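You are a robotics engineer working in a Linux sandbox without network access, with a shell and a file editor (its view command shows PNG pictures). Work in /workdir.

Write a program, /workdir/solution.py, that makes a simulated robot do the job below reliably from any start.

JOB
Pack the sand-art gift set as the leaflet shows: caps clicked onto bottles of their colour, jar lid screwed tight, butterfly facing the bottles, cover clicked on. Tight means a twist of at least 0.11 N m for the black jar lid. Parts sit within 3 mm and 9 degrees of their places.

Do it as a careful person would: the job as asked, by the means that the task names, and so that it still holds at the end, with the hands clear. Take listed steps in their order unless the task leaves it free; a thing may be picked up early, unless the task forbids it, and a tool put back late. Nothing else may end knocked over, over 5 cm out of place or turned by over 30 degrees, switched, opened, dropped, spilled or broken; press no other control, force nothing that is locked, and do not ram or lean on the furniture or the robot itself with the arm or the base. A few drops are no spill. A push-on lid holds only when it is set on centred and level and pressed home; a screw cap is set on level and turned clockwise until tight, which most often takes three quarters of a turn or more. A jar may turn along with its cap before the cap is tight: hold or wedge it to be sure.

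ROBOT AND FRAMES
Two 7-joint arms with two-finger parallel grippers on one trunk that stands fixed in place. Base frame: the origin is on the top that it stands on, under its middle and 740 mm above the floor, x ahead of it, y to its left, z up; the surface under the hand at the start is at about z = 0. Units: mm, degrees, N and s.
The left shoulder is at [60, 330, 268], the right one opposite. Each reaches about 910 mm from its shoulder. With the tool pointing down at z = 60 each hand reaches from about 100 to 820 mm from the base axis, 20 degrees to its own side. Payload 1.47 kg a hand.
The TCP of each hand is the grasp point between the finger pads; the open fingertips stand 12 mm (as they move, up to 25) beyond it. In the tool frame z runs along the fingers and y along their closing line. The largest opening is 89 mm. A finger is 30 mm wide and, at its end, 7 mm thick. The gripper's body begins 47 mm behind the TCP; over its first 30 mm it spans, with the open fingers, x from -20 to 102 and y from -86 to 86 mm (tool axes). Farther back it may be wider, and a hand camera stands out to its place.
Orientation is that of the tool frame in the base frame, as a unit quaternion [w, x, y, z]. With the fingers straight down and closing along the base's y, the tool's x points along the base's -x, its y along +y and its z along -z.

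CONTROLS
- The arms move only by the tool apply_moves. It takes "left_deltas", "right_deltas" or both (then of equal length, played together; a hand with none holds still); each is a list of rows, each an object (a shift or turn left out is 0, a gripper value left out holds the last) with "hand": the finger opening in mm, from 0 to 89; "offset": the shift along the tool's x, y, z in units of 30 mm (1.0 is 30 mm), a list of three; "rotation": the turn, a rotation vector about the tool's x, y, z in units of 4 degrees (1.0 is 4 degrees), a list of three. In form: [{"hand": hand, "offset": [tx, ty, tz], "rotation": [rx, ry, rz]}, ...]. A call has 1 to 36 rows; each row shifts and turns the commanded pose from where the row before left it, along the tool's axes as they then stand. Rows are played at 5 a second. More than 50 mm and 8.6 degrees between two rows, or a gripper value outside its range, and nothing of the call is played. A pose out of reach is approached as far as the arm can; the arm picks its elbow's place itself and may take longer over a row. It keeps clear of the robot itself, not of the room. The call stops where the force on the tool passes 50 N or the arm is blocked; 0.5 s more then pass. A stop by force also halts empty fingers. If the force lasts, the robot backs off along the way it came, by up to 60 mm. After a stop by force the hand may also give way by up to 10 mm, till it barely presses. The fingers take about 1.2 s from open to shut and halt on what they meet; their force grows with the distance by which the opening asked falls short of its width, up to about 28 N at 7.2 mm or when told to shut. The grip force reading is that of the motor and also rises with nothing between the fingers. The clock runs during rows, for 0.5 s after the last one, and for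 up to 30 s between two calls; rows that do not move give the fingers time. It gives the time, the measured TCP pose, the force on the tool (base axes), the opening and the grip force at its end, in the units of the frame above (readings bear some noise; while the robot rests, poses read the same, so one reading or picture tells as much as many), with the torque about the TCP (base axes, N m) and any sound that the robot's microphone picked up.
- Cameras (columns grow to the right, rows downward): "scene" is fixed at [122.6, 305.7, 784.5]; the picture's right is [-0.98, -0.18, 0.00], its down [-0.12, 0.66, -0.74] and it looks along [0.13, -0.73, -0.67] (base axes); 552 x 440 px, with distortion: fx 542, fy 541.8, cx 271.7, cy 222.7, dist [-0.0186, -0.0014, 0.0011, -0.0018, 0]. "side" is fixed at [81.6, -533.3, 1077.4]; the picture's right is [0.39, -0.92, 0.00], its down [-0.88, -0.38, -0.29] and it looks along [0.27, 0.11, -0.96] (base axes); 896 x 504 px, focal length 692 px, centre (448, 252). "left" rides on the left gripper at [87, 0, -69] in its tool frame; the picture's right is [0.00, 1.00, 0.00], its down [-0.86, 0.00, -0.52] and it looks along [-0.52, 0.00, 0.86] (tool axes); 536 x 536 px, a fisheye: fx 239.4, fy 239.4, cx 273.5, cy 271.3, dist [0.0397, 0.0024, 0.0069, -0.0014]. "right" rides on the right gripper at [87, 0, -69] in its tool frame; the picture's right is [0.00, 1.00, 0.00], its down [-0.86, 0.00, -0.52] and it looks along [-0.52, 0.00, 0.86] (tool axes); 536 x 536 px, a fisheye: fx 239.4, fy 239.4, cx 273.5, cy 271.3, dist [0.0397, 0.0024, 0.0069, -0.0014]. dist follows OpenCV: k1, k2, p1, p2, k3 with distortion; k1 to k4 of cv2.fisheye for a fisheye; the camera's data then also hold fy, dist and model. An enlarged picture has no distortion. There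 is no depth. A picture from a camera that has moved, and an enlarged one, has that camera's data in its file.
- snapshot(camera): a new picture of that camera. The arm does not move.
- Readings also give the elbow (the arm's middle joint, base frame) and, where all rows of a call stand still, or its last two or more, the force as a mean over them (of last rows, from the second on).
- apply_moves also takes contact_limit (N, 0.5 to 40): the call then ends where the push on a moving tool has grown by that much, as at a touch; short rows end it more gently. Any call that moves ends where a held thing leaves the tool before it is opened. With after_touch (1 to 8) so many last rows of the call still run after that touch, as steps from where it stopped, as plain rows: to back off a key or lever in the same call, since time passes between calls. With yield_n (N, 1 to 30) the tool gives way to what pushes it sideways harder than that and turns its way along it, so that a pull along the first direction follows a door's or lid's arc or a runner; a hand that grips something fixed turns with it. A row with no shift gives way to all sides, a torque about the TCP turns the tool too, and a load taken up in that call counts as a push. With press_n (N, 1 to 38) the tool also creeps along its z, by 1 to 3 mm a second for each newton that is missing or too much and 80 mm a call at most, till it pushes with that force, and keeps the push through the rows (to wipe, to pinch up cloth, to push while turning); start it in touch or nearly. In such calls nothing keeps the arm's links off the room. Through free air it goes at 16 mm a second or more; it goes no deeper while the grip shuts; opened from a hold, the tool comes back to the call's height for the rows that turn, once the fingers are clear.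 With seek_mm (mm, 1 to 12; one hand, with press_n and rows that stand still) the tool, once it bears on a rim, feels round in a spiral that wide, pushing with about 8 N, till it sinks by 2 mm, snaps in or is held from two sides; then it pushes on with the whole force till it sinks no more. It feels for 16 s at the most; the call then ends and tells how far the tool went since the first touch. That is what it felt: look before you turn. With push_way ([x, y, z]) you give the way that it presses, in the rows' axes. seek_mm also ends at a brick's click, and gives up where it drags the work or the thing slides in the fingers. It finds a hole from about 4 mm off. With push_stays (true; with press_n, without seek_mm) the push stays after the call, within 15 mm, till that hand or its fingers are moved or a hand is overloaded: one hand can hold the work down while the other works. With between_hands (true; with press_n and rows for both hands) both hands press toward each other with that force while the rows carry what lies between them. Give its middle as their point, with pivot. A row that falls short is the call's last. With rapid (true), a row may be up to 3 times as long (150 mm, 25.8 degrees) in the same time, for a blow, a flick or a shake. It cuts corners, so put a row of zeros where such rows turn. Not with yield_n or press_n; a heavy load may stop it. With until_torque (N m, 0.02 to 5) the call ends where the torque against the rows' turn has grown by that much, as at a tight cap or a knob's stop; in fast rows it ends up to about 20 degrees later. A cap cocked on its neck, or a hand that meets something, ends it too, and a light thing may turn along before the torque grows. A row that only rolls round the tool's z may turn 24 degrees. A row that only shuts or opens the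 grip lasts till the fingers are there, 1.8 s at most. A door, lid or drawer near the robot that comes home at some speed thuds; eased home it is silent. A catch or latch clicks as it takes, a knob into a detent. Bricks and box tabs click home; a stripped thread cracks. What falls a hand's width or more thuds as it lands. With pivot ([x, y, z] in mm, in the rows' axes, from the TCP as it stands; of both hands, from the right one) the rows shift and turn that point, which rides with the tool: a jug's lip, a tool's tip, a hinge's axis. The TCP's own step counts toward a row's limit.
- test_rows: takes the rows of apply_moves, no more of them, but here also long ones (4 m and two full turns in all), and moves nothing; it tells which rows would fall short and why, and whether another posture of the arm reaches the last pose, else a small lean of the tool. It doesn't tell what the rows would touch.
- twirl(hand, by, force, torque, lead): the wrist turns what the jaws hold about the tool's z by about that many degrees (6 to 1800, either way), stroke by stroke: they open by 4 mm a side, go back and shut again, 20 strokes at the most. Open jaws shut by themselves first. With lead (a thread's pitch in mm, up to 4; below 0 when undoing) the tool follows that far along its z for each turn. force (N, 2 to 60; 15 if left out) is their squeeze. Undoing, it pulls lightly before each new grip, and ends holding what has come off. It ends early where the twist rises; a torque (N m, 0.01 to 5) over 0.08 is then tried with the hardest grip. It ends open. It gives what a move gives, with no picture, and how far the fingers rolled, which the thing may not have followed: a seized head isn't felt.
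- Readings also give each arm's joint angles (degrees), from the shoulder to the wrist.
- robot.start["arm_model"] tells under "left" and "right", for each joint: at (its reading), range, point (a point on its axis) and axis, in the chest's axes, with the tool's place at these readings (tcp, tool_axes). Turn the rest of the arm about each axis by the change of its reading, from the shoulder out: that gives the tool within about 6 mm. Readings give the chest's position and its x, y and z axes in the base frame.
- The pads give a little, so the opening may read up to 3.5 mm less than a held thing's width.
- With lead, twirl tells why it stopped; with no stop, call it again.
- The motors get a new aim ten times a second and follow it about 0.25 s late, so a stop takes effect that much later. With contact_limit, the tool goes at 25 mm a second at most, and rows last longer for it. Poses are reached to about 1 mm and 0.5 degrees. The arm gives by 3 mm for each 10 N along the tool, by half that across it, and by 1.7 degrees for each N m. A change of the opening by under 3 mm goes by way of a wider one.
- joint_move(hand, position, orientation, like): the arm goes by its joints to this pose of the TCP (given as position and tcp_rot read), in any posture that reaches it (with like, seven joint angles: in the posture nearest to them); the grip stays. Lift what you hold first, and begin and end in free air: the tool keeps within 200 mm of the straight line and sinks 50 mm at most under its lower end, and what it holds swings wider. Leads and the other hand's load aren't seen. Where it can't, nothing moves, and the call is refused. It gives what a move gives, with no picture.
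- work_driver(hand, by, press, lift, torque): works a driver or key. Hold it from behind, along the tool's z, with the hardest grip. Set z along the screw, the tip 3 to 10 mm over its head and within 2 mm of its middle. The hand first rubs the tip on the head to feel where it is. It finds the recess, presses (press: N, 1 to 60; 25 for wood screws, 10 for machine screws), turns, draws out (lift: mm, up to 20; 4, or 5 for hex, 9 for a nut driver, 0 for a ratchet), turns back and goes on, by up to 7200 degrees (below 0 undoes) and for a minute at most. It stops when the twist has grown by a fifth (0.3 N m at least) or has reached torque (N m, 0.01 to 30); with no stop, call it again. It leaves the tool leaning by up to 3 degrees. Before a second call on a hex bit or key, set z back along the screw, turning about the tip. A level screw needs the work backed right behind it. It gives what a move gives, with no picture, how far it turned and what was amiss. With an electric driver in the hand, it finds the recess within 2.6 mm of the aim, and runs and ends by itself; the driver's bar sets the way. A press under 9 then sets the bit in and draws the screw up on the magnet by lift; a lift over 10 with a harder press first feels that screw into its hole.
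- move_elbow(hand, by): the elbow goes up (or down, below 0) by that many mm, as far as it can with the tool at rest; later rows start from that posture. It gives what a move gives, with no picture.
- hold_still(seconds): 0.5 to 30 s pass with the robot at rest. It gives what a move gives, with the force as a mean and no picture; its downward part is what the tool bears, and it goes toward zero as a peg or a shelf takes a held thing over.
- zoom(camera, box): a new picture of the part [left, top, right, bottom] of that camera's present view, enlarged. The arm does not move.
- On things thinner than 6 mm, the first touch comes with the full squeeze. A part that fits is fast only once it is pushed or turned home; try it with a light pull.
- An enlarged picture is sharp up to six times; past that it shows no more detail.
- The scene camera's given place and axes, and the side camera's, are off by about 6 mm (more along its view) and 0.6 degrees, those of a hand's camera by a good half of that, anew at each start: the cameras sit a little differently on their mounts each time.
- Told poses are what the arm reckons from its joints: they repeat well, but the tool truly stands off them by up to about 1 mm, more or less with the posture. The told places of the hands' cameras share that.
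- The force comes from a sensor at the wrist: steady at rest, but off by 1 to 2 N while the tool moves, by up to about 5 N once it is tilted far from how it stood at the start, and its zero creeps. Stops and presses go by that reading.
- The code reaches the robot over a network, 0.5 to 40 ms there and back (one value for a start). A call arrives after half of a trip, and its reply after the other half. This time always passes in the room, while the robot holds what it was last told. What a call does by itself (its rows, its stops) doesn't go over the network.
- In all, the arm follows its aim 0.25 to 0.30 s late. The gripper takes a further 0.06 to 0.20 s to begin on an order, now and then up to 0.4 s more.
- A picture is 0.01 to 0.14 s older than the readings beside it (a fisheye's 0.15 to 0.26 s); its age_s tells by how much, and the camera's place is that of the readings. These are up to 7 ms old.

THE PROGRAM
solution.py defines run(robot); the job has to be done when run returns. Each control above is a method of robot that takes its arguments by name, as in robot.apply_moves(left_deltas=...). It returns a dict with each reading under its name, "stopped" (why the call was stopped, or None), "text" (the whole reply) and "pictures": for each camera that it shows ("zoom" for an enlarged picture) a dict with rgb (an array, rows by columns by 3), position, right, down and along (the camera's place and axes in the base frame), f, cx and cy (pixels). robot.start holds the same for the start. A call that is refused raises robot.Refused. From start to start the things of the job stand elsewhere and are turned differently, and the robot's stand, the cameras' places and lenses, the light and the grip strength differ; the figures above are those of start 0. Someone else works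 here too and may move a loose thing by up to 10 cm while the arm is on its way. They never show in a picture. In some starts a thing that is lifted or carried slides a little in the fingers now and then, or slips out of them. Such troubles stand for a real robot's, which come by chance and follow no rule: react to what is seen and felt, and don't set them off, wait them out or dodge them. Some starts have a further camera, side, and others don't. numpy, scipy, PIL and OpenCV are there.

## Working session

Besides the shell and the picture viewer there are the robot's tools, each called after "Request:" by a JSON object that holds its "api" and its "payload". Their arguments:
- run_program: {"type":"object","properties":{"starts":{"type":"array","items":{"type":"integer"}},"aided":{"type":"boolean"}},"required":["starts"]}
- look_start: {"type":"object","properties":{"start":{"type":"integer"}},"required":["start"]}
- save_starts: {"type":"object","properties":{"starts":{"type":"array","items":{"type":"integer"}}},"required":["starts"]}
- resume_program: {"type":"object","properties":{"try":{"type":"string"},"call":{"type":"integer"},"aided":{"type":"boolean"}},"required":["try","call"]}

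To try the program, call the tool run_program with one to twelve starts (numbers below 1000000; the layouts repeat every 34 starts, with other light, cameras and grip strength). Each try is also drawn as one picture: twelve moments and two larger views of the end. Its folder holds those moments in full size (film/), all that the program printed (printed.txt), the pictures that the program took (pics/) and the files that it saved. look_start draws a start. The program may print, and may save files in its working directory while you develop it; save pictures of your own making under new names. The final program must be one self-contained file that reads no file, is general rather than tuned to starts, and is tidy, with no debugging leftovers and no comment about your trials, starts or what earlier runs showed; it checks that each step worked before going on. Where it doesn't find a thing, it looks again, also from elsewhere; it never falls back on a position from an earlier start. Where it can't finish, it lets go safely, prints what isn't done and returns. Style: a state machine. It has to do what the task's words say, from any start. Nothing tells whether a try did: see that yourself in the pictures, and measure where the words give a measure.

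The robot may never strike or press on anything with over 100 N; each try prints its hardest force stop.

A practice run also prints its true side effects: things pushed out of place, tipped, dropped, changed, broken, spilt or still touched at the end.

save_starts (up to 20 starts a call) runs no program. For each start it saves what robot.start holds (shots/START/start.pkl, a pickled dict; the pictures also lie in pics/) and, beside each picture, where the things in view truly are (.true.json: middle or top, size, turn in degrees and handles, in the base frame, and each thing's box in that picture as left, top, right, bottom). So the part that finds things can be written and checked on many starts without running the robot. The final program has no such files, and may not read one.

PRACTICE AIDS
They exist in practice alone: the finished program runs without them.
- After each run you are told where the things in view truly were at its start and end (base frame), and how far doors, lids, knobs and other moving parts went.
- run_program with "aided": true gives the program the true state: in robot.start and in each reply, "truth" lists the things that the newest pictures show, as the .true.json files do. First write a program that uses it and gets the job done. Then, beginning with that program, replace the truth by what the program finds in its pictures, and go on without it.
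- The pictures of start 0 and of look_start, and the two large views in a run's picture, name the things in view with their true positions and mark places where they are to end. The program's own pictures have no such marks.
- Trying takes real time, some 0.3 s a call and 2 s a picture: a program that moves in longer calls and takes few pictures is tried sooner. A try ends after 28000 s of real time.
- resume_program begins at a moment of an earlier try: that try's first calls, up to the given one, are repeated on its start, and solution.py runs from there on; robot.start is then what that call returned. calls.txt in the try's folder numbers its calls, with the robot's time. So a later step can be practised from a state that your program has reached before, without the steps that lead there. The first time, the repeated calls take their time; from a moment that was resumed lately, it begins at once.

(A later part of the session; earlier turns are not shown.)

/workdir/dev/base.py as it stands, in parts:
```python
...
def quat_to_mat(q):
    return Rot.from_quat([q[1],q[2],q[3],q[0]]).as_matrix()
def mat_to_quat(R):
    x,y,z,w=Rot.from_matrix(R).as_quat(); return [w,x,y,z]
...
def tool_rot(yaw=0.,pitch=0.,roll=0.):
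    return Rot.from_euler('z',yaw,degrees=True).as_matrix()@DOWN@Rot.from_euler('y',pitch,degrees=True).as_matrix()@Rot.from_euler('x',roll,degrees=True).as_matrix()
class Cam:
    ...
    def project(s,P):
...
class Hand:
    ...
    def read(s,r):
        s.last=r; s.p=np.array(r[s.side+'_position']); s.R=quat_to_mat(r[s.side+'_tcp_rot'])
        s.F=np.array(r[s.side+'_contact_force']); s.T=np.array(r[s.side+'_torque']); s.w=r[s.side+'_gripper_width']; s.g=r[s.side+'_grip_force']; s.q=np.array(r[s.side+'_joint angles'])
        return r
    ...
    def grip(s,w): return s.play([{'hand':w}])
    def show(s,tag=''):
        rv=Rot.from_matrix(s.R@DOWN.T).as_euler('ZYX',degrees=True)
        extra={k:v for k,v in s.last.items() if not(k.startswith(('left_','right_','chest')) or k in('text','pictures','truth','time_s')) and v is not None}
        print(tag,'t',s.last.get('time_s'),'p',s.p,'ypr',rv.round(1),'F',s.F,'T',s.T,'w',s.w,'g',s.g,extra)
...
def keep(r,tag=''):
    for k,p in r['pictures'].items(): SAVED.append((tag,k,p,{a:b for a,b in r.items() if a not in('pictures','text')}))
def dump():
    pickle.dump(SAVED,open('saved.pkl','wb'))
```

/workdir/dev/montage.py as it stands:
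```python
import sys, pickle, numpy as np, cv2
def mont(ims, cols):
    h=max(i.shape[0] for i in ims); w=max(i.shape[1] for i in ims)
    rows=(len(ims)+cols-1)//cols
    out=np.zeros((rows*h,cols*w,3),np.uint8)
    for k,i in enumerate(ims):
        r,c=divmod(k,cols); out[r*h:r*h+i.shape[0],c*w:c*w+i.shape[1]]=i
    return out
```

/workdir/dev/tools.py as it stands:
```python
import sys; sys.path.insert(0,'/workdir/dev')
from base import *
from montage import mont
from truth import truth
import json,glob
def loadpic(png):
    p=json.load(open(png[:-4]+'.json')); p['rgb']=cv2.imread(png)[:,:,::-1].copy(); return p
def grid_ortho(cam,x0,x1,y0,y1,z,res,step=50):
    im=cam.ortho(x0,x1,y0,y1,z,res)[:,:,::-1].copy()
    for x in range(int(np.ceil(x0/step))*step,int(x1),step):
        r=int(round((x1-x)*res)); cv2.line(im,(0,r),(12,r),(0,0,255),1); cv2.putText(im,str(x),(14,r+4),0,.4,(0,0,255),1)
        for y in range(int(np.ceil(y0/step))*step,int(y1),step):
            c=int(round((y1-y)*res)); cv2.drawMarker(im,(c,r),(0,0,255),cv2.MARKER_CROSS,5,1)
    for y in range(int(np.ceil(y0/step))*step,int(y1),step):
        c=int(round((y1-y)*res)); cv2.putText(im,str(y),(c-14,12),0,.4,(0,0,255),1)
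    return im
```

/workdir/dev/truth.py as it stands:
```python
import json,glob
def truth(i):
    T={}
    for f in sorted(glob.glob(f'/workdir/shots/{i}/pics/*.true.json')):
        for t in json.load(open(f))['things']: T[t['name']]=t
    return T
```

View /workdir/view/a.png

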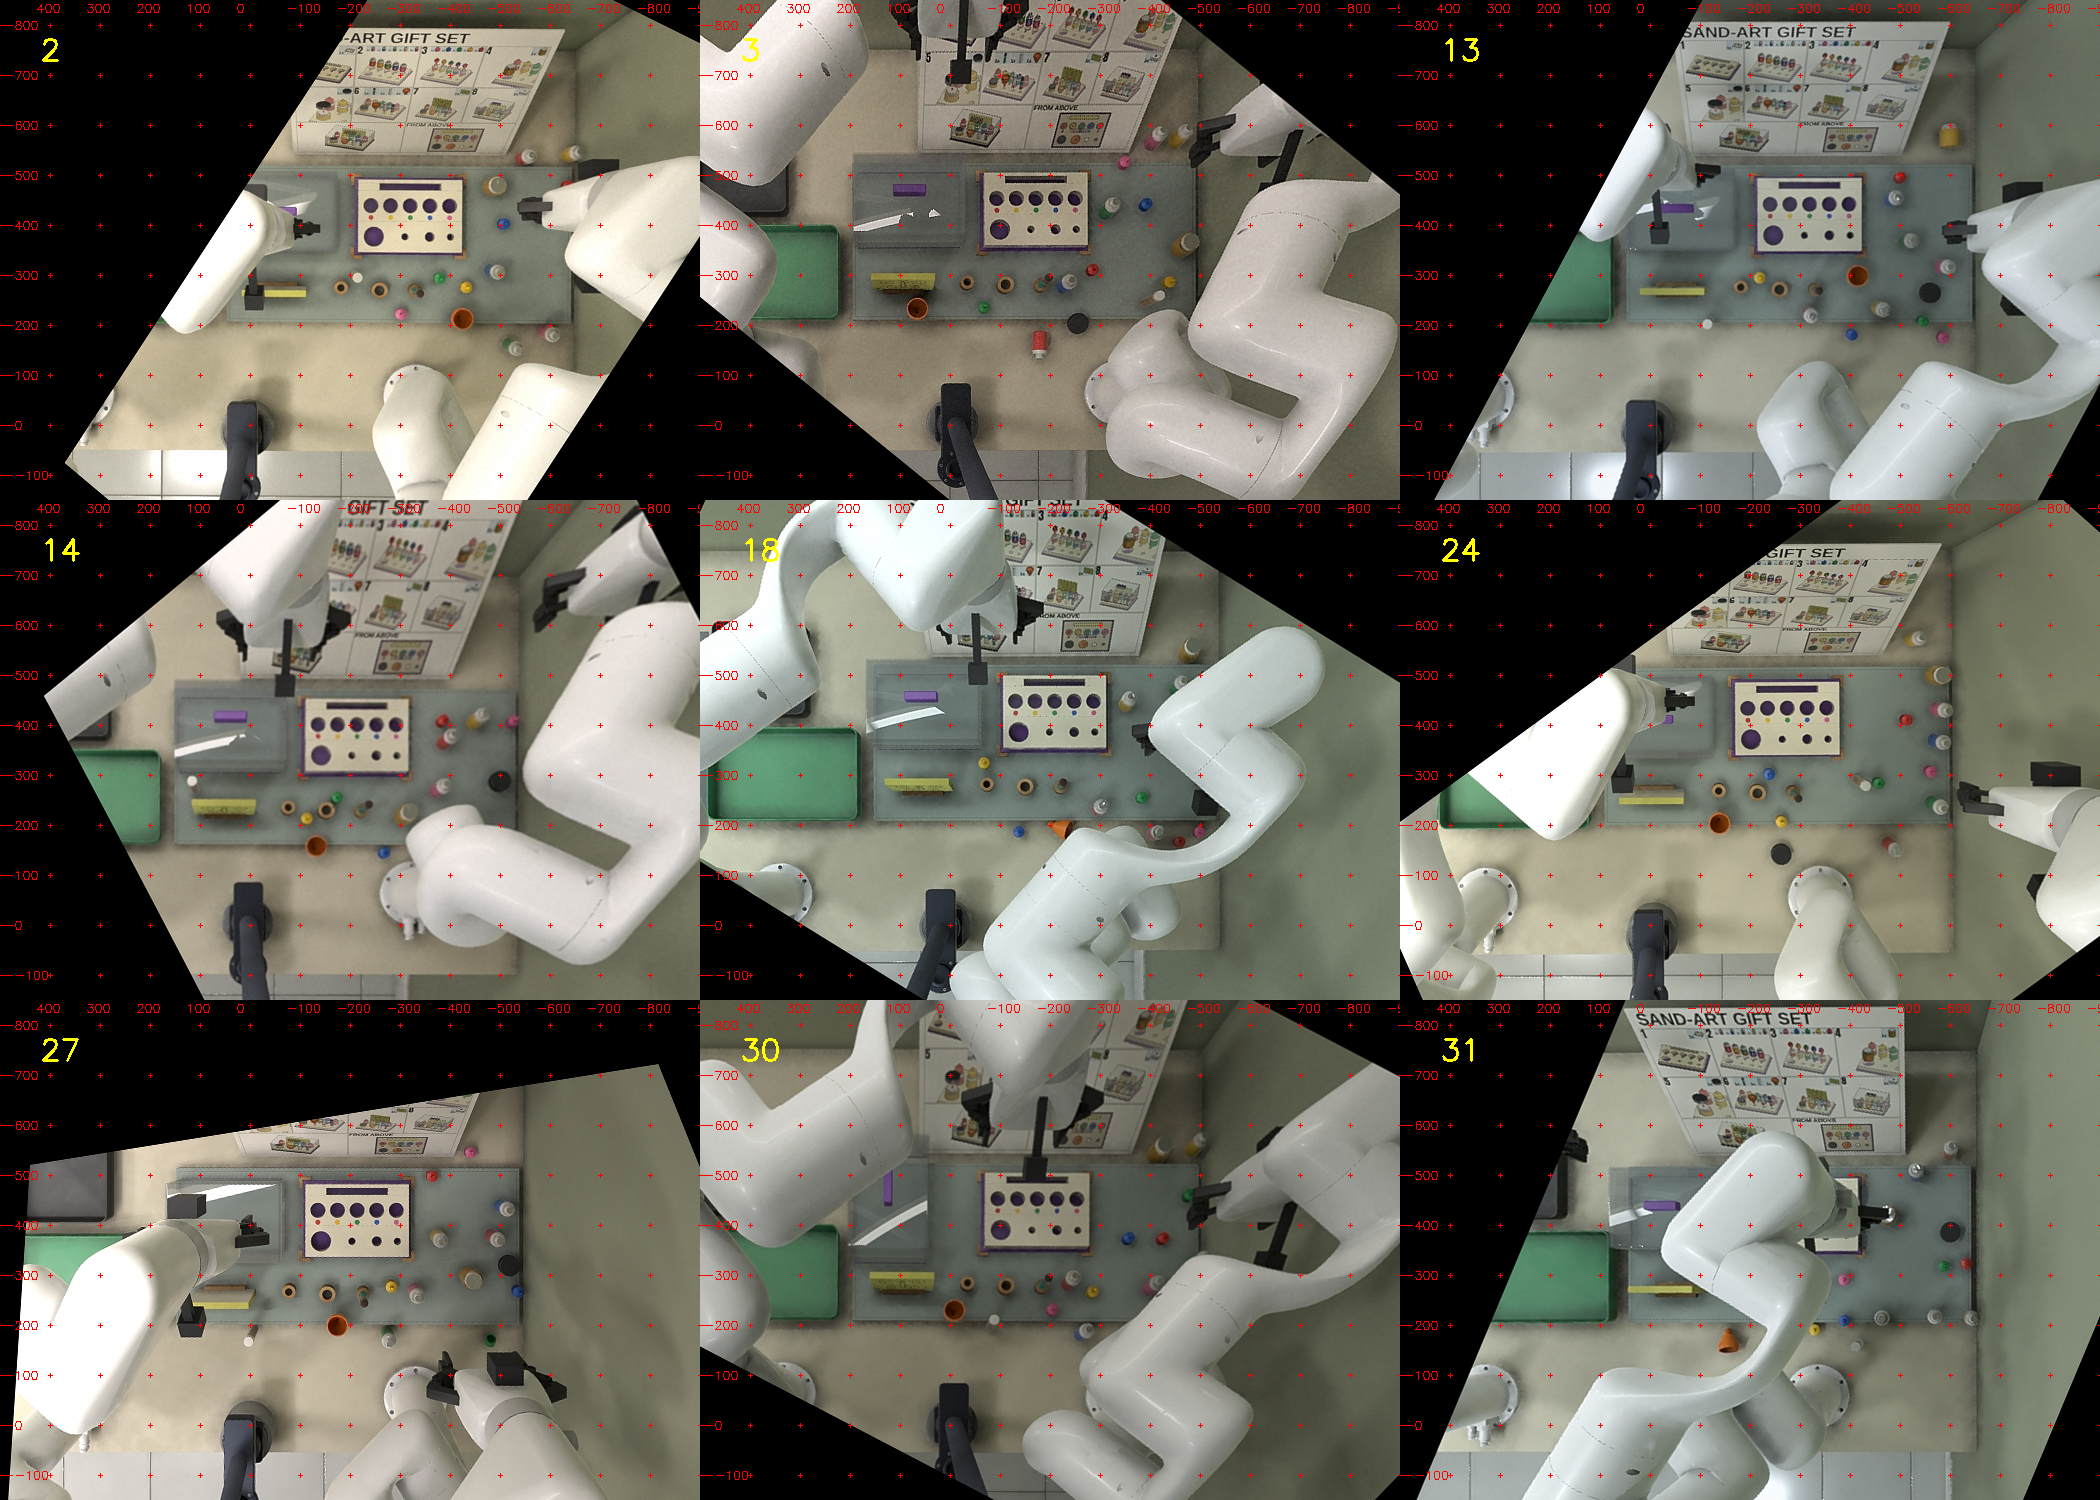

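```bash
cd /workdir; cat > dev/kin0.py <<'E'
import numpy as np
def rz(a): c,s=np.cos(a),np.sin(a); return np.array([[c,-s,0],[s,c,0],[0,0,1.]])
def ry(a): c,s=np.cos(a),np.sin(a); return np.array([[c,0,s],[0,1,0],[-s,0,c]])
OFF=[(0,0,0),(0,0,0),(0,0,293),(52.5,0,0),(-77.5,0,342.5),(0,0,0),(-76,0,97)]
def frames(q,side):
    q=np.radians(np.array(q,float))
    if side=='left': q=q*[-1,1,-1,1,-1,1,-1]
    p=np.array([60,330. if side=='left' else -330.,268.]); R=np.eye(3); out=[]
    for i in range(7):
        p=p+R@np.array(OFF[i],float); R=R@(rz(q[i]) if i%2==0 else ry(q[i])); out.append((p,R))
    out.append((p+R@[0,0,150.],R@rz(np.pi)))
    return out
E
python3 - <<'E'
import sys; sys.path.insert(0,'dev')
from tools import *
from kin0 import *
np.set_printoptions(precision=3,suppress=True)
for i in [0,1,3,4,8,14]:
    s=pickle.load(open(f'shots/{i}/start.pkl','rb'))
    for side in('left','right'):
        F=frames(s['arm_model'][side]['at'],side)
        print(i,side,s[side+'_joint angles'],F[-1][0]-s[side+'_position'],Rot.from_matrix(F[-1][1].T@quat_to_mat(s[side+'_tcp_rot'])).as_rotvec(degrees=True),F[3][0]-s[side+'_elbow'])
for t,k,p,r in pickle.load(open('runs/005_start23/saved.pkl','rb'))[::2]:
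    print({a:b for a,b in r.items() if 'right_' in a and 'pos' in a})
L=[]
for i in range(34):
    T=truth(i); oy=T['butterfly card pack']['centre'][1]+155; ox=T['butterfly card pack']['centre'][0]-271
    for n,t in T.items():
        c=np.array(t['centre'])-[ox,oy,0]
        if c[1]<-695 or c[0]>525: L.append((c[0]>525,c[1],i,oy,n,c.tolist(),t['tilt']))
for l in sorted(L): print(l[2:])
E
```

```text
0 left [31.2, 11.2, 11.3, 87.8, -2.3, 81.3, -137.4] [ 0.187 -0.149 -0.234] [-0.002  0.052 -0.033] [-0.23  -0.34   0.582]
0 right [-81.4, -36.3, -5.2, 131.0, -3.1, 85.2, 94.7] [-0.372 -0.092 -0.264] [-0.024 -0.01  -0.   ] [-0.473  0.112  0.089]
1 left [46.9, 7.7, 4.6, 94.6, -0.6, 77.7, -128.3] [-0.016  0.105 -0.352] [ 0.014 -0.005  0.005] [ 0.044 -0.394  0.379]
1 right [-54.4, -20.5, 16.2, 118.9, 5.7, 80.8, 140.0] [ 0.037 -0.103 -0.147] [-0.003  0.018  0.   ] [-0.526  0.455  0.121]
3 left [13.9, 16.5, 24.1, 80.1, -6.7, 84.8, -142.2] [-0.004 -0.273 -0.102] [-0.002 -0.001 -0.069] [0.367 0.142 0.405]
3 right [-55.7, -39.0, 35.7, 130.6, 21.7, 83.2, 150.7] [-0.082 -0.155 -0.303] [-0.024  0.046 -0.024] [ 0.059  0.343 -0.303]
4 left [29.7, 11.5, 12.6, 98.3, -2.6, 70.5, -137.1] [ 0.192 -0.296 -0.254] [-0.014  0.012 -0.017] [-0.412  0.162 -0.017]
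4 right [-49.1, -54.5, 19.7, 148.2, 15.9, 84.9, 141.1] [-0.246 -0.153 -0.082] [-0.01  -0.006 -0.082] [-0.142  0.127  0.395]
8 left [20.1, 19.3, 20.6, 88.7, -7.0, 73.1, -138.4] [-0.217 -0.16  -0.228] [ 0.035  0.003 -0.041] [0.148 0.411 0.436]
8 right [-53.7, -41.8, 23.6, 129.1, 15.4, 90.2, 144.3] [-0.064 -0.106 -0.194] [-0.015  0.012 -0.076] [-0.116 -0.313 -0.344]
14 left [43.9, 2.7, 4.2, 101.2, -0.2, 76.2, -131.8] [ 0.084 -0.401 -0.272] [ 0.021 -0.01   0.014] [-0.237  0.438  0.231]
14 right [-63.7, -27.6, 36.3, 119.2, 16.1, 83.9, 147.6] [-0.146 -0.233 -0.126] [0.031 0.011 0.015] [-0.788 -0.15   0.265]
{}
{}
{}
{}
{}
{}
{}
(11, 200.0, 'blue nozzle cap', [186.0, -740.0, 11.0], 90)
(31, 100.0, 'yellow sand bottle', [215.0, -733.0, 39.0], 0)
(8, 200.0, 'yellow sand bottle', [429.0, -731.0, 39.0], 0)
(9, 250.0, 'pink nozzle cap', [188.0, -731.0, 13.0], 0)
(15, 100.0, 'blue nozzle cap', [193.0, -731.0, 13.0], 0)
(19, 200.0, 'green sand bottle', [225.0, -731.0, 39.0], 0)
(22, 100.0, 'pink sand bottle', [305.0, -729.0, 39.0], 0)
(27, 200.0, 'blue nozzle cap', [275.0, -729.0, 25.0], 0)
(11, 200.0, 'yellow sand bottle', [397.0, -728.0, 39.0], 0)
(6, 200.0, 'green sand bottle', [421.0, -727.0, 39.0], 0)
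(33, 200.0, 'glitter jar', [415.0, -726.0, 33.0], 0)
(15, 100.0, 'glitter jar', [277.0, -725.0, 33.0], 0)
(16, 200.0, 'yellow sand bottle', [481.0, -725.0, 39.0], 0)
(17, 200.0, 'blue nozzle cap', [353.0, -725.0, 25.0], 0)
(30, 250.0, 'green sand bottle', [317.0, -725.0, 39.0], 0)
(14, 200.0, 'pink nozzle cap', [448.0, -724.0, 25.0], 0)
(31, 100.0, 'red nozzle cap', [321.0, -724.0, 25.0], 0)
(2, 100.0, 'red nozzle cap', [477.0, -723.0, 25.0], 0)
(28, 200.0, 'green sand bottle', [426.0, -723.0, 39.0], 0)
(1, 100.0, 'pink nozzle cap', [177.0, -722.0, 13.0], 0)
(12, 100.0, 'pink sand bottle', [155.0, -722.0, 14.0], 90)
(16, 200.0, 'red nozzle cap', [294.0, -721.0, 25.0], 0)
(0, 0.0, 'yellow nozzle cap', [452.0, -719.0, 25.0], 0)
(9, 250.0, 'black jar lid', [296.0, -717.0, 18.0], 0)
(10, 200.0, 'glitter jar', [447.0, -717.0, 33.0], 0)
(14, 200.0, 'green sand bottle', [174.0, -716.0, 27.0], 0)
(25, 0.0, 'glitter jar', [479.0, -716.0, 33.0], 0)
(18, 200.0, 'blue sand bottle', [367.0, -714.0, 39.0], 0)
(32, 200.0, 'pink nozzle cap', [220.0, -714.0, 25.0], 0)
(32, 200.0, 'red nozzle cap', [305.0, -713.0, 25.0], 0)
(20, 100.0, 'glitter jar', [371.0, -712.0, 33.0], 0)
(27, 200.0, 'black jar lid', [325.0, -712.0, 18.0], 0)
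(8, 200.0, 'pink nozzle cap', [268.0, -711.0, 25.0], 0)
(26, 150.0, 'glitter jar', [383.0, -711.0, 33.0], 0)
(30, 250.0, 'green nozzle cap', [450.0, -711.0, 25.0], 0)
(12, 100.0, 'pink nozzle cap', [423.0, -710.0, 25.0], 0)
(18, 200.0, 'black jar lid', [290.0, -709.0, 18.0], 0)
(24, 150.0, 'pink sand bottle', [431.0, -709.0, 39.0], 0)
(28, 200.0, 'blue sand bottle', [488.0, -709.0, 39.0], 0)
(5, 200.0, 'pink sand bottle', [457.0, -707.0, 39.0], 0)
(17, 200.0, 'blue sand bottle', [410.0, -707.0, 39.0], 0)
(29, 200.0, 'red sand bottle', [220.0, -706.0, 39.0], 0)
(1, 100.0, 'red sand bottle', [468.0, -705.0, 39.0], 0)
(5, 200.0, 'black jar lid', [214.0, -705.0, 18.0], 0)
(24, 150.0, 'blue sand bottle', [370.0, -705.0, 39.0], 0)
(24, 150.0, 'glitter jar', [497.0, -705.0, 33.0], 0)
(26, 150.0, 'pink sand bottle', [440.0, -704.0, 39.0], 0)
(26, 150.0, 'red sand bottle', [269.0, -704.0, 39.0], 0)
(3, 250.0, 'glitter jar', [345.0, -703.0, 33.0], 0)
(5, 200.0, 'blue sand bottle', [401.0, -703.0, 39.0], 0)
(18, 200.0, 'pink nozzle cap', [182.0, -702.0, 13.0], 0)
(8, 200.0, 'red nozzle cap', [382.0, -701.0, 25.0], 0)
(33, 200.0, 'yellow sand bottle', [234.0, -701.0, 39.0], 0)
(4, 200.0, 'red sand bottle', [324.0, -700.0, 39.0], 0)
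(6, 200.0, 'glitter jar', [482.0, -700.0, 33.0], 0)
(12, 100.0, 'black jar lid', [331.0, -700.0, 18.0], 0)
(14, 200.0, 'black jar lid', [331.0, -700.0, 18.0], 0)
(17, 200.0, 'pink sand bottle', [311.0, -700.0, 39.0], 0)
(24, 150.0, 'green sand bottle', [248.0, -699.0, 39.0], 0)
(32, 200.0, 'green sand bottle', [353.0, -699.0, 39.0], 0)
(0, 0.0, 'red sand bottle', [307.0, -698.0, 39.0], 0)
(15, 100.0, 'red sand bottle', [451.0, -698.0, 39.0], 0)
(21, 0.0, 'red nozzle cap', [395.0, -698.0, 25.0], 0)
(27, 200.0, 'blue sand bottle', [441.0, -698.0, 39.0], 0)
(17, 200.0, 'red sand bottle', [163.0, -697.0, 14.0], 90)
(2, 100.0, 'yellow sand bottle', [540.0, -732.0, 27.0], 0)
(11, 200.0, 'pink sand bottle', [564.0, -728.0, 14.0], 90)
(4, 200.0, 'red nozzle cap', [532.0, -726.0, 17.0], 36)
(30, 250.0, 'yellow sand bottle', [548.0, -725.0, 27.0], 0)
(32, 200.0, 'yellow sand bottle', [545.0, -724.0, 14.0], 90)
(10, 200.0, 'red sand bottle', [557.0, -713.0, 14.0], 90)
(33, 200.0, 'green nozzle cap', [548.0, -709.0, 13.0], 0)
(9, 250.0, 'yellow sand bottle', [550.0, -702.0, 27.0], 0)
(23, 0.0, 'red nozzle cap', [541.0, -702.0, 13.0], 0)
(3, 250.0, 'yellow sand bottle', [562.0, -700.0, 27.0], 0)
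(7, 0.0, 'pink nozzle cap', [544.0, -699.0, 13.0], 0)
(25, 0.0, 'blue sand bottle', [535.0, -698.0, 27.0], 0)
(21, 0.0, 'glitter jar', [567.0, -695.0, 21.0], 0)
(31, 100.0, 'red sand bottle', [543.0, -694.0, 27.0], 0)
(0, 0.0, 'yellow sand bottle', [569.0, -690.0, 14.0], 90)
(13, 100.0, 'glitter jar', [569.0, -688.0, 19.0], 90)
(17, 200.0, 'black jar lid', [572.0, -688.0, 6.0], 0)
(18, 200.0, 'glitter jar', [541.0, -682.0, 21.0], 0)
(19, 200.0, 'yellow sand bottle', [550.0, -682.0, 27.0], 0)
(20, 100.0, 'yellow sand bottle', [550.0, -681.0, 27.0], 0)
(12, 100.0, 'yellow sand bottle', [570.0, -676.0, 27.0], 0)
(28, 200.0, 'pink sand bottle', [541.0, -669.0, 27.0], 0)
(4, 200.0, 'glitter jar', [537.0, -667.0, 21.0], 0)
(24, 150.0, 'yellow sand bottle', [569.0, -665.0, 27.0], 0)
(15, 100.0, 'green sand bottle', [559.0, -664.0, 14.0], 90)
(5, 200.0, 'glitter jar', [561.0, -663.0, 21.0], 0)
(16, 200.0, 'black jar lid', [549.0, -657.0, 6.0], 0)
(29, 200.0, 'red nozzle cap', [567.0, -657.0, 13.0], 0)
(30, 250.0, 'glitter jar', [538.0, -655.0, 21.0], 0)
(23, 0.0, 'blue sand bottle', [571.0, -652.0, 27.0], 0)
(3, 250.0, 'pink sand bottle', [558.0, -651.0, 27.0], 0)
(7, 0.0, 'red nozzle cap', [552.0, -651.0, 13.0], 0)
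(10, 200.0, 'yellow sand bottle', [555.0, -644.0, 27.0], 0)
(22, 100.0, 'yellow nozzle cap', [529.0, -643.0, 13.0], 0)
(2, 100.0, 'red sand bottle', [533.0, -640.0, 27.0], 0)
(33, 200.0, 'red sand bottle', [551.0, -639.0, 27.0], 0)
(27, 200.0, 'pink nozzle cap', [547.0, -638.0, 13.0], 0)
(19, 200.0, 'yellow nozzle cap', [539.0, -637.0, 13.0], 0)
```

```bash
cd /workdir; cat >> dev/kin0.py <<'E'
LIM=np.array([[-175,175],[-116,118],[-175,175],[-3,181],[-175,175],[-95,178],[-175,175]],float)
def ik_all(p,R,side,step=3.):
    S=np.array([60,330. if side=='left' else -330.,268.]); out=[]
    R7=R@rz(np.pi); fl=np.array(p,float)-R[:,2]*150
    L1=np.hypot(52.5,293); L2=np.hypot(77.5,342.5); a1=np.arctan2(52.5,293); a2=np.arctan2(-77.5,342.5)
    for q7 in np.radians(np.arange(-174,175,step)):
        R6=R7@rz(-q7); W=fl-R6@np.array([-76,0,97.]); d=np.linalg.norm(W-S); u=(W-S)/d
        c=(d*d-L1*L1-L2*L2)/(2*L1*L2)
        if abs(c)>1: continue
        q4=np.arccos(c)+a1-a2
        v=ry(-q4)@np.array([52.5,0,293])+np.array([-77.5,0,342.5]); v/=d
        ux,uz=u@R6[:,0],u@R6[:,2]; m=np.hypot(ux,uz)
        if abs(v[2])>m: continue
        for sg in(1,-1):
            t=np.arctan2(ux,uz)+sg*np.arccos(v[2]/m); q6=-t
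            R5=R6@ry(-q6); z=R5[:,2]; x=(u-v[2]*z)/v[0]; R4=np.array([x,np.cross(z,x),z]).T
            M=R4.T@R5; q5=np.arctan2(M[1,0],M[0,0]); R3=R4@ry(-q4)
            for s2 in(1,-1):
                q2=s2*np.arccos(np.clip(R3[2,2],-1,1)); q1=np.arctan2(s2*R3[1,2],s2*R3[0,2]); q3=np.arctan2(s2*R3[2,1],-s2*R3[2,0])
                q=(np.degrees([q1,q2,q3,q4,q5,q6,q7])+170)%360-170
                q[[0,2,4,6]]=(q[[0,2,4,6]]+180)%360-180
                if side=='left': q=q*[-1,1,-1,1,-1,1,-1]
                if np.all(q>LIM[:,0]+2) and np.all(q<LIM[:,1]-2): out.append(q)
    return np.array(out)
def best_ik(p,R,side,q0):
    Q=ik_all(p,R,side)
    if not len(Q): return None
    cost=[np.linalg.norm(q-q0)*0.3-frames(q,side)[3][0][2] for q in Q]
    return Q[np.argmin(cost)]
def jgo(h,p,R):
    q=best_ik(p,R,h.side,h.q)
    r=h.read(h.robot.joint_move(hand=h.side,position=list(map(float,p)),orientation=list(map(float,mat_to_quat(R))),like=q.tolist()))
    print('want',q.round(1),'got',h.q); return r
E
cat > dev/e2.py <<'E'
def zoom_at(robot,name,cam,P,half):
    uv=cam.project(np.array(P,float)); H,W=cam.rgb.shape[:2]
    u=np.clip(uv[0],half,W-half); v=np.clip(uv[1],half,H-half)
    return robot.zoom(camera=name,box=[int(u-half),int(v-half),int(u+half),int(v+half)])
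def run(robot):
    h=Hand(robot,'right'); l=Hand(robot,'left')
    sc=Cam(robot.start['pictures']['scene'])
    r=jgo(l,[560,500,350],tool_rot(0)); print(r['text']); l.show()
    P=np.array([400,150,230.])
    d=P-sc.p; az=np.degrees(np.arctan2(d[1],d[0]))
    for yaw in(az+90,az+180):
        jgo(h,P,tool_rot(yaw)); h.show()
        for w in (89,50,25,0):
            r0=h.grip(w); h.show()
            r=zoom_at(robot,'scene',sc,P+[0,0,60],110); r.update({k:v for k,v in r0.items() if k!='pictures'}); keep(r,'g')
        r=robot.snapshot(camera='scene'); r.update({k:v for k,v in r0.items() if k!='pictures'}); keep(r,'w')
    for w in (0,30,60):
        r0=h.grip(w); r=robot.snapshot(camera='right'); r.update({k:v for k,v in r0.items() if k!='pictures'}); keep(r,'f')
    for b in ([0,0,100,100],[400,200,500,300],[200,300,340,440],[100,200,450,300],[250,250,280,280]):
        r=robot.zoom(camera='right',box=b); keep(r,'z'); print(b,r['text'],{k:(v if k!='rgb' else v.shape) for k,v in r['pictures']['zoom'].items()})
    dump()
E
cat dev/base.py dev/kin0.py dev/e2.py > solution.py
```

```text
(no output)
```

Request:
{"api": "run_program", "payload": {"starts": [17]}}

```text
start 17: the program ran to its end; ended at 33 s after 32 calls; force stops 0; side effects: none; picture: runs/006_start17/film.png
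truly, at the start (base frame, mm): red sand bottle middle [163.0, -497.0, 14.0], turned -97.0 degrees; yellow sand bottle middle [281.0, -446.0, 39.0], turned -113.0 degrees; green sand bottle middle [321.0, -350.0, 39.0], turned -117.0 degrees; blue sand bottle middle [410.0, -507.0, 39.0], turned 95.0 degrees; pink sand bottle middle [311.0, -500.0, 39.0], turned 88.0 degrees; glitter jar middle [497.0, -378.0, 33.0], turned 54.0 degrees; orange funnel middle [184.0, 73.0, 14.0], turned 84.0 degrees; stick tube middle [167.0, -190.0, 34.0], turned 151.0 degrees; teal brush middle [271.0, -225.0, 47.0], turned -90.0 degrees; butterfly card pack middle [271.0, 45.0, 51.0], turned -90.0 degrees; red nozzle cap middle [332.0, -449.0, 25.0], turned -55.0 degrees; yellow nozzle cap middle [189.0, -414.0, 13.0], turned 146.0 degrees; green nozzle cap middle [303.0, -298.0, 25.0], turned -126.0 degrees; blue nozzle cap middle [353.0, -525.0, 25.0], turned -105.0 degrees; pink nozzle cap middle [430.0, -461.0, 25.0], turned 22.0 degrees; black jar lid middle [572.0, -488.0, 6.0], turned -1.0 degrees
truly, at the end (base frame, mm): red sand bottle middle [163.0, -497.0, 14.0], turned -97.0 degrees; yellow sand bottle middle [281.0, -446.0, 39.0], turned -113.0 degrees; green sand bottle middle [321.0, -350.0, 39.0], turned -117.0 degrees; blue sand bottle middle [410.0, -507.0, 39.0], turned 95.0 degrees; pink sand bottle middle [311.0, -500.0, 39.0], turned 88.0 degrees; glitter jar middle [497.0, -378.0, 33.0], turned 54.0 degrees; orange funnel middle [184.0, 73.0, 14.0], turned 84.0 degrees; stick tube middle [167.0, -190.0, 34.0], turned 151.0 degrees; teal brush middle [271.0, -225.0, 47.0], turned -90.0 degrees; butterfly card pack middle [271.0, 45.0, 51.0], turned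 -90.0 degrees; red nozzle cap middle [332.0, -449.0, 25.0], turned -55.0 degrees; yellow nozzle cap middle [189.0, -414.0, 13.0], turned 146.0 degrees; green nozzle cap middle [303.0, -298.0, 25.0], turned -126.0 degrees; blue nozzle cap middle [353.0, -525.0, 25.0], turned -105.0 degrees; pink nozzle cap middle [430.0, -461.0, 25.0], turned 22.0 degrees; black jar lid middle [572.0, -488.0, 6.0], turned -1.0 degrees
 86.2   1.3  70.7 116.7]
 t 23.8 p [400.  149.8 229.7] ypr [ 1.172e+02 -1.000e-01  1.000e-01] F [0.  0.1 0.3] T [-0.01  0.    0.01] w 0.0 g 20.2 {}
 t 25.7 p [400.4 149.7 229.6] ypr [ 1.172e+02 -1.000e-01  1.000e-01] F [ 0.1 -0.3  0.4] T [0.05 0.   0.01] w 88.9 g 0.1 {"right joints allow a turn about the tool's z of": [60.0, -320.0]}
 t 27.1 p [400.4 149.6 229.5] ypr [ 1.172e+02 -1.000e-01  1.000e-01] F [0.1 0.  0.3] T [0.   0.01 0.01] w 50.0 g 0.0 {"right joints allow a turn about the tool's z of": [60.0, -320.0]}
 t 28.5 p [400.4 149.6 229.5] ypr [ 1.172e+02 -1.000e-01  1.000e-01] F [0.  0.2 0.7] T [-0.04 -0.01  0.02] w 24.8 g 0.0 {"right joints allow a turn about the tool's z of": [60.0, -320.0]}
 t 29.6 p [400.2 149.6 230.6] ypr [ 1.172e+02 -1.000e-01  1.000e-01] F [-0.1  0.1  0. ] T [-0.01 -0.02  0.  ] w 0.0 g 19.6 {"right joints allow a turn about the tool's z of": [60.0, -320.0]}
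[0, 0, 100, 100] 2.02 times; it has an f, cx and cy of its own {'position': array([439.2,  72.9, 299.3]), 'right': array([-0.8894, -0.4571,  0.0012]), 'down': array([-0.3904,  0.7609,  0.5182]), 'along': array([-0.2378,  0.4605, -0.8552]), 'f': 483.6, 'cx': 1036.9, 'cy': 1036.9, 'age_s': 0.165, 'rgb': (536, 536, 3)}
[400, 200, 500, 300] 2.94 times; it has an f, cx and cy of its own {'position': array([439.2,  72.9, 299.3]), 'right': array([-0.8894, -0.4571,  0.0012]), 'down': array([-0.3904,  0.7609,  0.5182]), 'along': array([-0.2378,  0.4605, -0.8552]), 'f': 703.5, 'cx': -406.4, 'cy': 358.3, 'age_s': 0.185, 'rgb': (536, 536, 3)}
[200, 300, 340, 440] 3.05 times; it has an f, cx and cy of its own {'position': array([439.2,  72.9, 299.3]), 'right': array([-0.8894, -0.4571,  0.0012]), 'down': array([-0.3903,  0.7609,  0.5182]), 'along': array([-0.2378,  0.4605, -0.8552]), 'f': 730.2, 'cx': 281.5, 'cy': -88.2, 'age_s': 0.182, 'rgb': (536, 536, 3)}
[100, 200, 450, 300] 1.25 times; it has an f, cx and cy of its own {'position': array([439.2,  72.9, 299.3]), 'right': array([-0.8894, -0.4571,  0.0012]), 'down': array([-0.3903,  0.7609,  0.5182]), 'along': array([-0.2378,  0.4605, -0.8552]), 'f': 298.6, 'cx': 264.6, 'cy': 301.1, 'age_s': 0.192, 'rgb': (536, 536, 3)}
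[250, 250, 280, 280] 8.35 times; it has an f, cx and cy of its own {'position': array([439.2,  72.9, 299.3]), 'right': array([-0.8894, -0.4571,  0.0012]), 'down': array([-0.3903,  0.7609,  0.5182]), 'along': array([-0.2378,  0.4605, -0.8552]), 'f': 1999.5, 'cx': 338.9, 'cy': 320.9, 'age_s': 0.178, 'rgb': (536, 536, 3)}
```

```bash
cd /workdir; d=$(ls -d runs/* | tail -1); head -c 3000 $d/printed.txt
```

```text
want [ -3.7  10.8 -17.4  84.1   3.2  85.6 159. ] got [ -1.3  11.1 -20.3  84.1   3.9  85.6 158.5]
time_s: 6.6
left_position: [559.8, 500.7, 349.4]
left_tcp_rot: [0.0, 0.0, 1.0, -0.001]
left_contact_force: [0.0, 0.0, -0.4]
left_torque: [0.0, -0.02, 0.0]
left_gripper_width: 88.9
left_grip_force: 0.0
left_joint angles: [-1.3, 11.1, -20.3, 84.1, 3.9, 85.6, 158.5]
left_elbow: [164.0, 351.0, 545.9]
right_position: [261.9, -381.4, 294.4]
right_tcp_rot: [0.0, 0.001, 1.0, 0.0]
right_contact_force: [-0.3, 0.0, 0.3]
right_torque: [-0.02, -0.05, 0.01]
right_gripper_width: 88.9
right_grip_force: 0.1
right_joint angles: [-57.9, -64.0, 24.3, 146.4, 21.8, 95.1, 135.3]
right_elbow: [-50.0, -113.2, 439.0]
chest position: [0.0, -0.0, 268.0]
chest axes: [[1.0, 0.0, 0.0], [0.0, 1.0, 0.0], [0.0, 0.0, 1.0]]
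 t 6.6 p [559.8 500.7 349.4] ypr [ 0.   0.  -0.1] F [ 0.   0.  -0.4] T [ 0.   -0.02  0.  ] w 88.9 g 0.0 {}
want [  46.7   23.4   10.    86.1   -4.2   70.8 -150. ] got [  43.    23.8   14.7   86.    -6.1   70.9 -148.7]
 t 12.9 p [400.  150.6 230. ] ypr [27.2  0.1  0.2] F [ 0.1 -0.3  0.6] T [0.04 0.   0.01] w 88.9 g 0.0 {}
 t 13.7 p [400.2 150.3 230.2] ypr [27.1  0.1  0.2] F [ 0.3 -0.2  0.6] T [0.01 0.03 0.  ] w 88.9 g 0.1 {"right joints allow a turn about the tool's z of": [340.0, -30.0]}
 t 15.2 p [400.2 150.3 230.2] ypr [27.1  0.1  0.2] F [ 0.1 -0.1  0.4] T [0.01 0.   0.  ] w 50.0 g 0.0 {"right joints allow a turn about the tool's z of": [340.0, -30.0]}
 t 16.6 p [400.2 150.3 230.1] ypr [27.1  0.1  0.2] F [ 0.  -0.1  0.4] T [ 0.01 -0.01  0.  ] w 24.8 g 0.0 {"right joints allow a turn about the tool's z of": [340.0, -30.0]}
 t 17.8 p [400.2 150.3 230.1] ypr [27.1  0.1  0.2] F [ 0.1 -0.3  0.5] T [0.04 0.02 0.01] w 0.0 g 19.0 {"right joints allow a turn about the tool's z of": [340.0, -30.0]}
want [ 55.9  23.1  -1.5  86.1   0.6  70.7 117. ] got [ 56.9  23.1  -2.8  86.2   1.3  70.7 116.7]
 t 23.8 p [400.  149.8 229.7] ypr [ 1.172e+02 -1.000e-01  1.000e-01] F [0.  0.1 0.3] T [-0.01  0.    0.01] w 0.0 g 20.2 {}
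 t 25.7 p [400.4 149.7 229.6] ypr [ 1.172e+02 -1.000e-01  1.000e-01] F [ 0.1 -0.3  0.4] T [0.05 0.   0.01] w 88.9 g 0.1 {"right joints allow a turn about the tool's z of": [60.0, -320.0]}
 t 27.1 p [400.4 149.6 229.5] ypr [ 1.172e+02 -1.000e-01  1.000e-01] F [0.1 0.  0.3] T [0.   0.01 0.01] w 50.0 g 0.0 {"right joints allow a turn about the tool's z of": [60.0, -320.0]}
 t 28.5 p [400.4 149.6 229.5] ypr [ 1.172e+02 -1.000e-01  1.000e-01] F [0.  0.2 0.7] T [-0.04 -0.01  0.02] w 24.8 g 0.0 {"right joints allow a turn about the tool's z of": [60.0, -320.0]}
 t 29.6 p [400.2 149.6 230.6] ypr [ 1.172e+02 -1.000e-01  1.000e-01] F [-0.1  0.1  0. ] T [-0.01 -0.02  0.  ] w 0.0 g 19.6 {"right joints allow a turn about the tool's z of": [60.0, -320.0]}
[0, 0, 100, 100] 2.02 times; it has an f, cx and cy of its own {'position': array([439.2,  72.9, 299.3]), 'right': array([-0.8894, -0.4571,  0.0012]), 'down': array([-0.3904,  0.7609,  0.5182]), 'along': array([-0.2378,  0.4605
```

```bash
cd /workdir; cat >> dev/tools.py <<'E'
def plane_view(cam,o,ex,ey,u0,u1,v0,v1,res,step=20):
    U,V=np.meshgrid(np.arange(u0,u1,1/res),np.arange(v0,v1,1/res))
    uv=cam.project(o+U[...,None]*ex+V[...,None]*ey).astype(np.float32)
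    im=cv2.remap(cam.rgb,uv[...,0],uv[...,1],cv2.INTER_CUBIC)[:,:,::-1].copy()
    for u in range(int(np.ceil(u0/step))*step,int(u1),step):
        c=int(round((u-u0)*res)); cv2.putText(im,str(u),(c-10,12),0,.35,(255,255,0),1)
        for v in range(int(np.ceil(v0/step))*step,int(v1),step):
            r=int(round((v-v0)*res)); cv2.drawMarker(im,(c,r),(255,255,0),cv2.MARKER_CROSS,4,1)
    for v in range(int(np.ceil(v0/step))*step,int(v1),step):
        r=int(round((v-v0)*res)); cv2.putText(im,str(v),(2,r+4),0,.35,(255,255,0),1)
    return im
E
python3 - <<'E'
import sys; sys.path.insert(0,'dev')
from tools import *
D=pickle.load(open('runs/006_start17/saved.pkl','rb'))
ims=[]
for k,(t,c,p,r) in enumerate(D):
    if t=='g' and k not in (6,7):
        R=quat_to_mat(r['right_tcp_rot']); o=np.array(r['right_position'])
        p['rgb']=np.clip((p['rgb']/255.)**0.6*255,0,255).astype(np.uint8)
        ims.append(plane_view(Cam(p),o,R[:,1] if k<4 else R[:,0],R[:,2],-120,120,-180,40,2.5))
cv2.imwrite('view/a.png',mont(ims,3))
E
```

```text
(no output)
```

View /workdir/view/a.png

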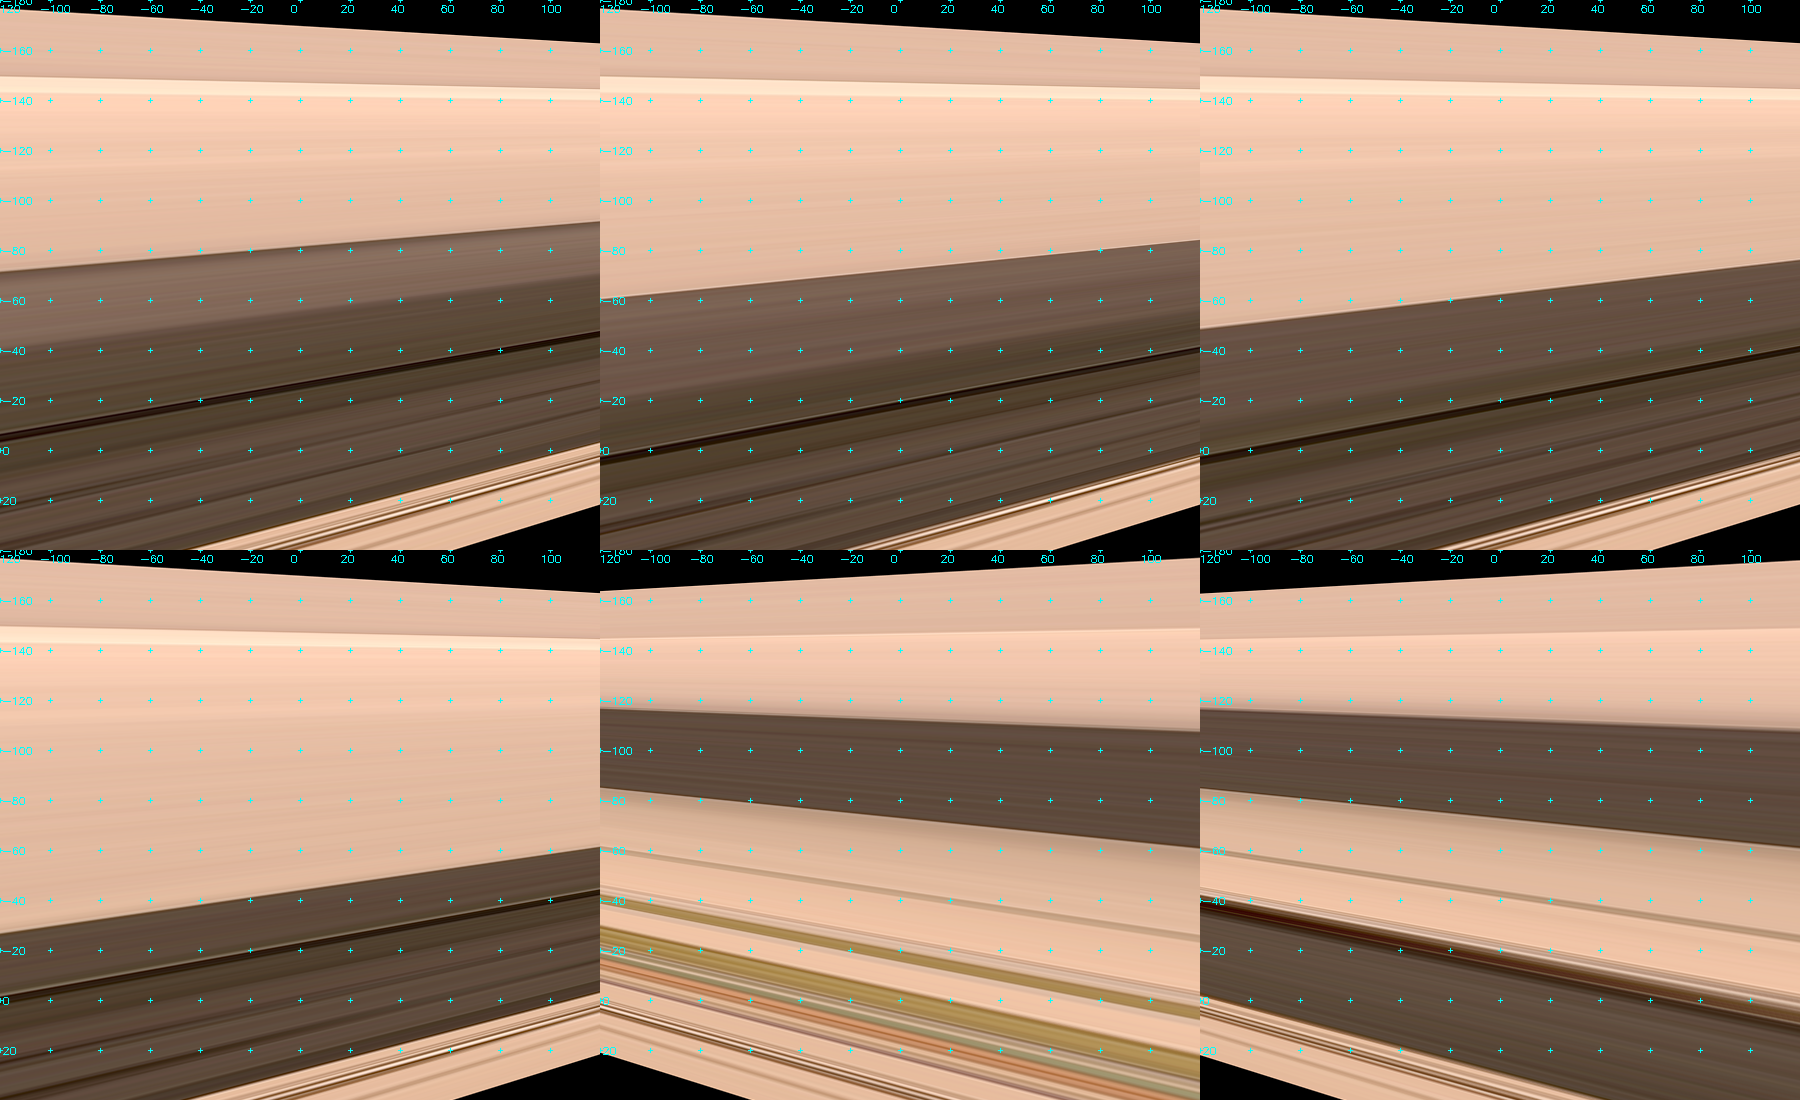

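```bash
cd /workdir; python3 - <<'E'
import sys; sys.path.insert(0,'dev')
from tools import *
D=pickle.load(open('runs/006_start17/saved.pkl','rb'))
ims=[]
for k,(t,c,p,r) in enumerate(D):
    if t=='g' and k not in (1,2):
        R=quat_to_mat(r['right_tcp_rot']); o=np.array(r['right_position'])
        p['rgb']=np.clip((p['rgb']/255.)**0.6*255,0,255).astype(np.uint8)
        ims.append(plane_view(Cam(p),o,R[:,0] if k<4 else R[:,1],R[:,2],-120,120,-180,40,2.5))
cv2.imwrite('view/a.png',mont(ims,3))
E
```

```text
(no output)
```

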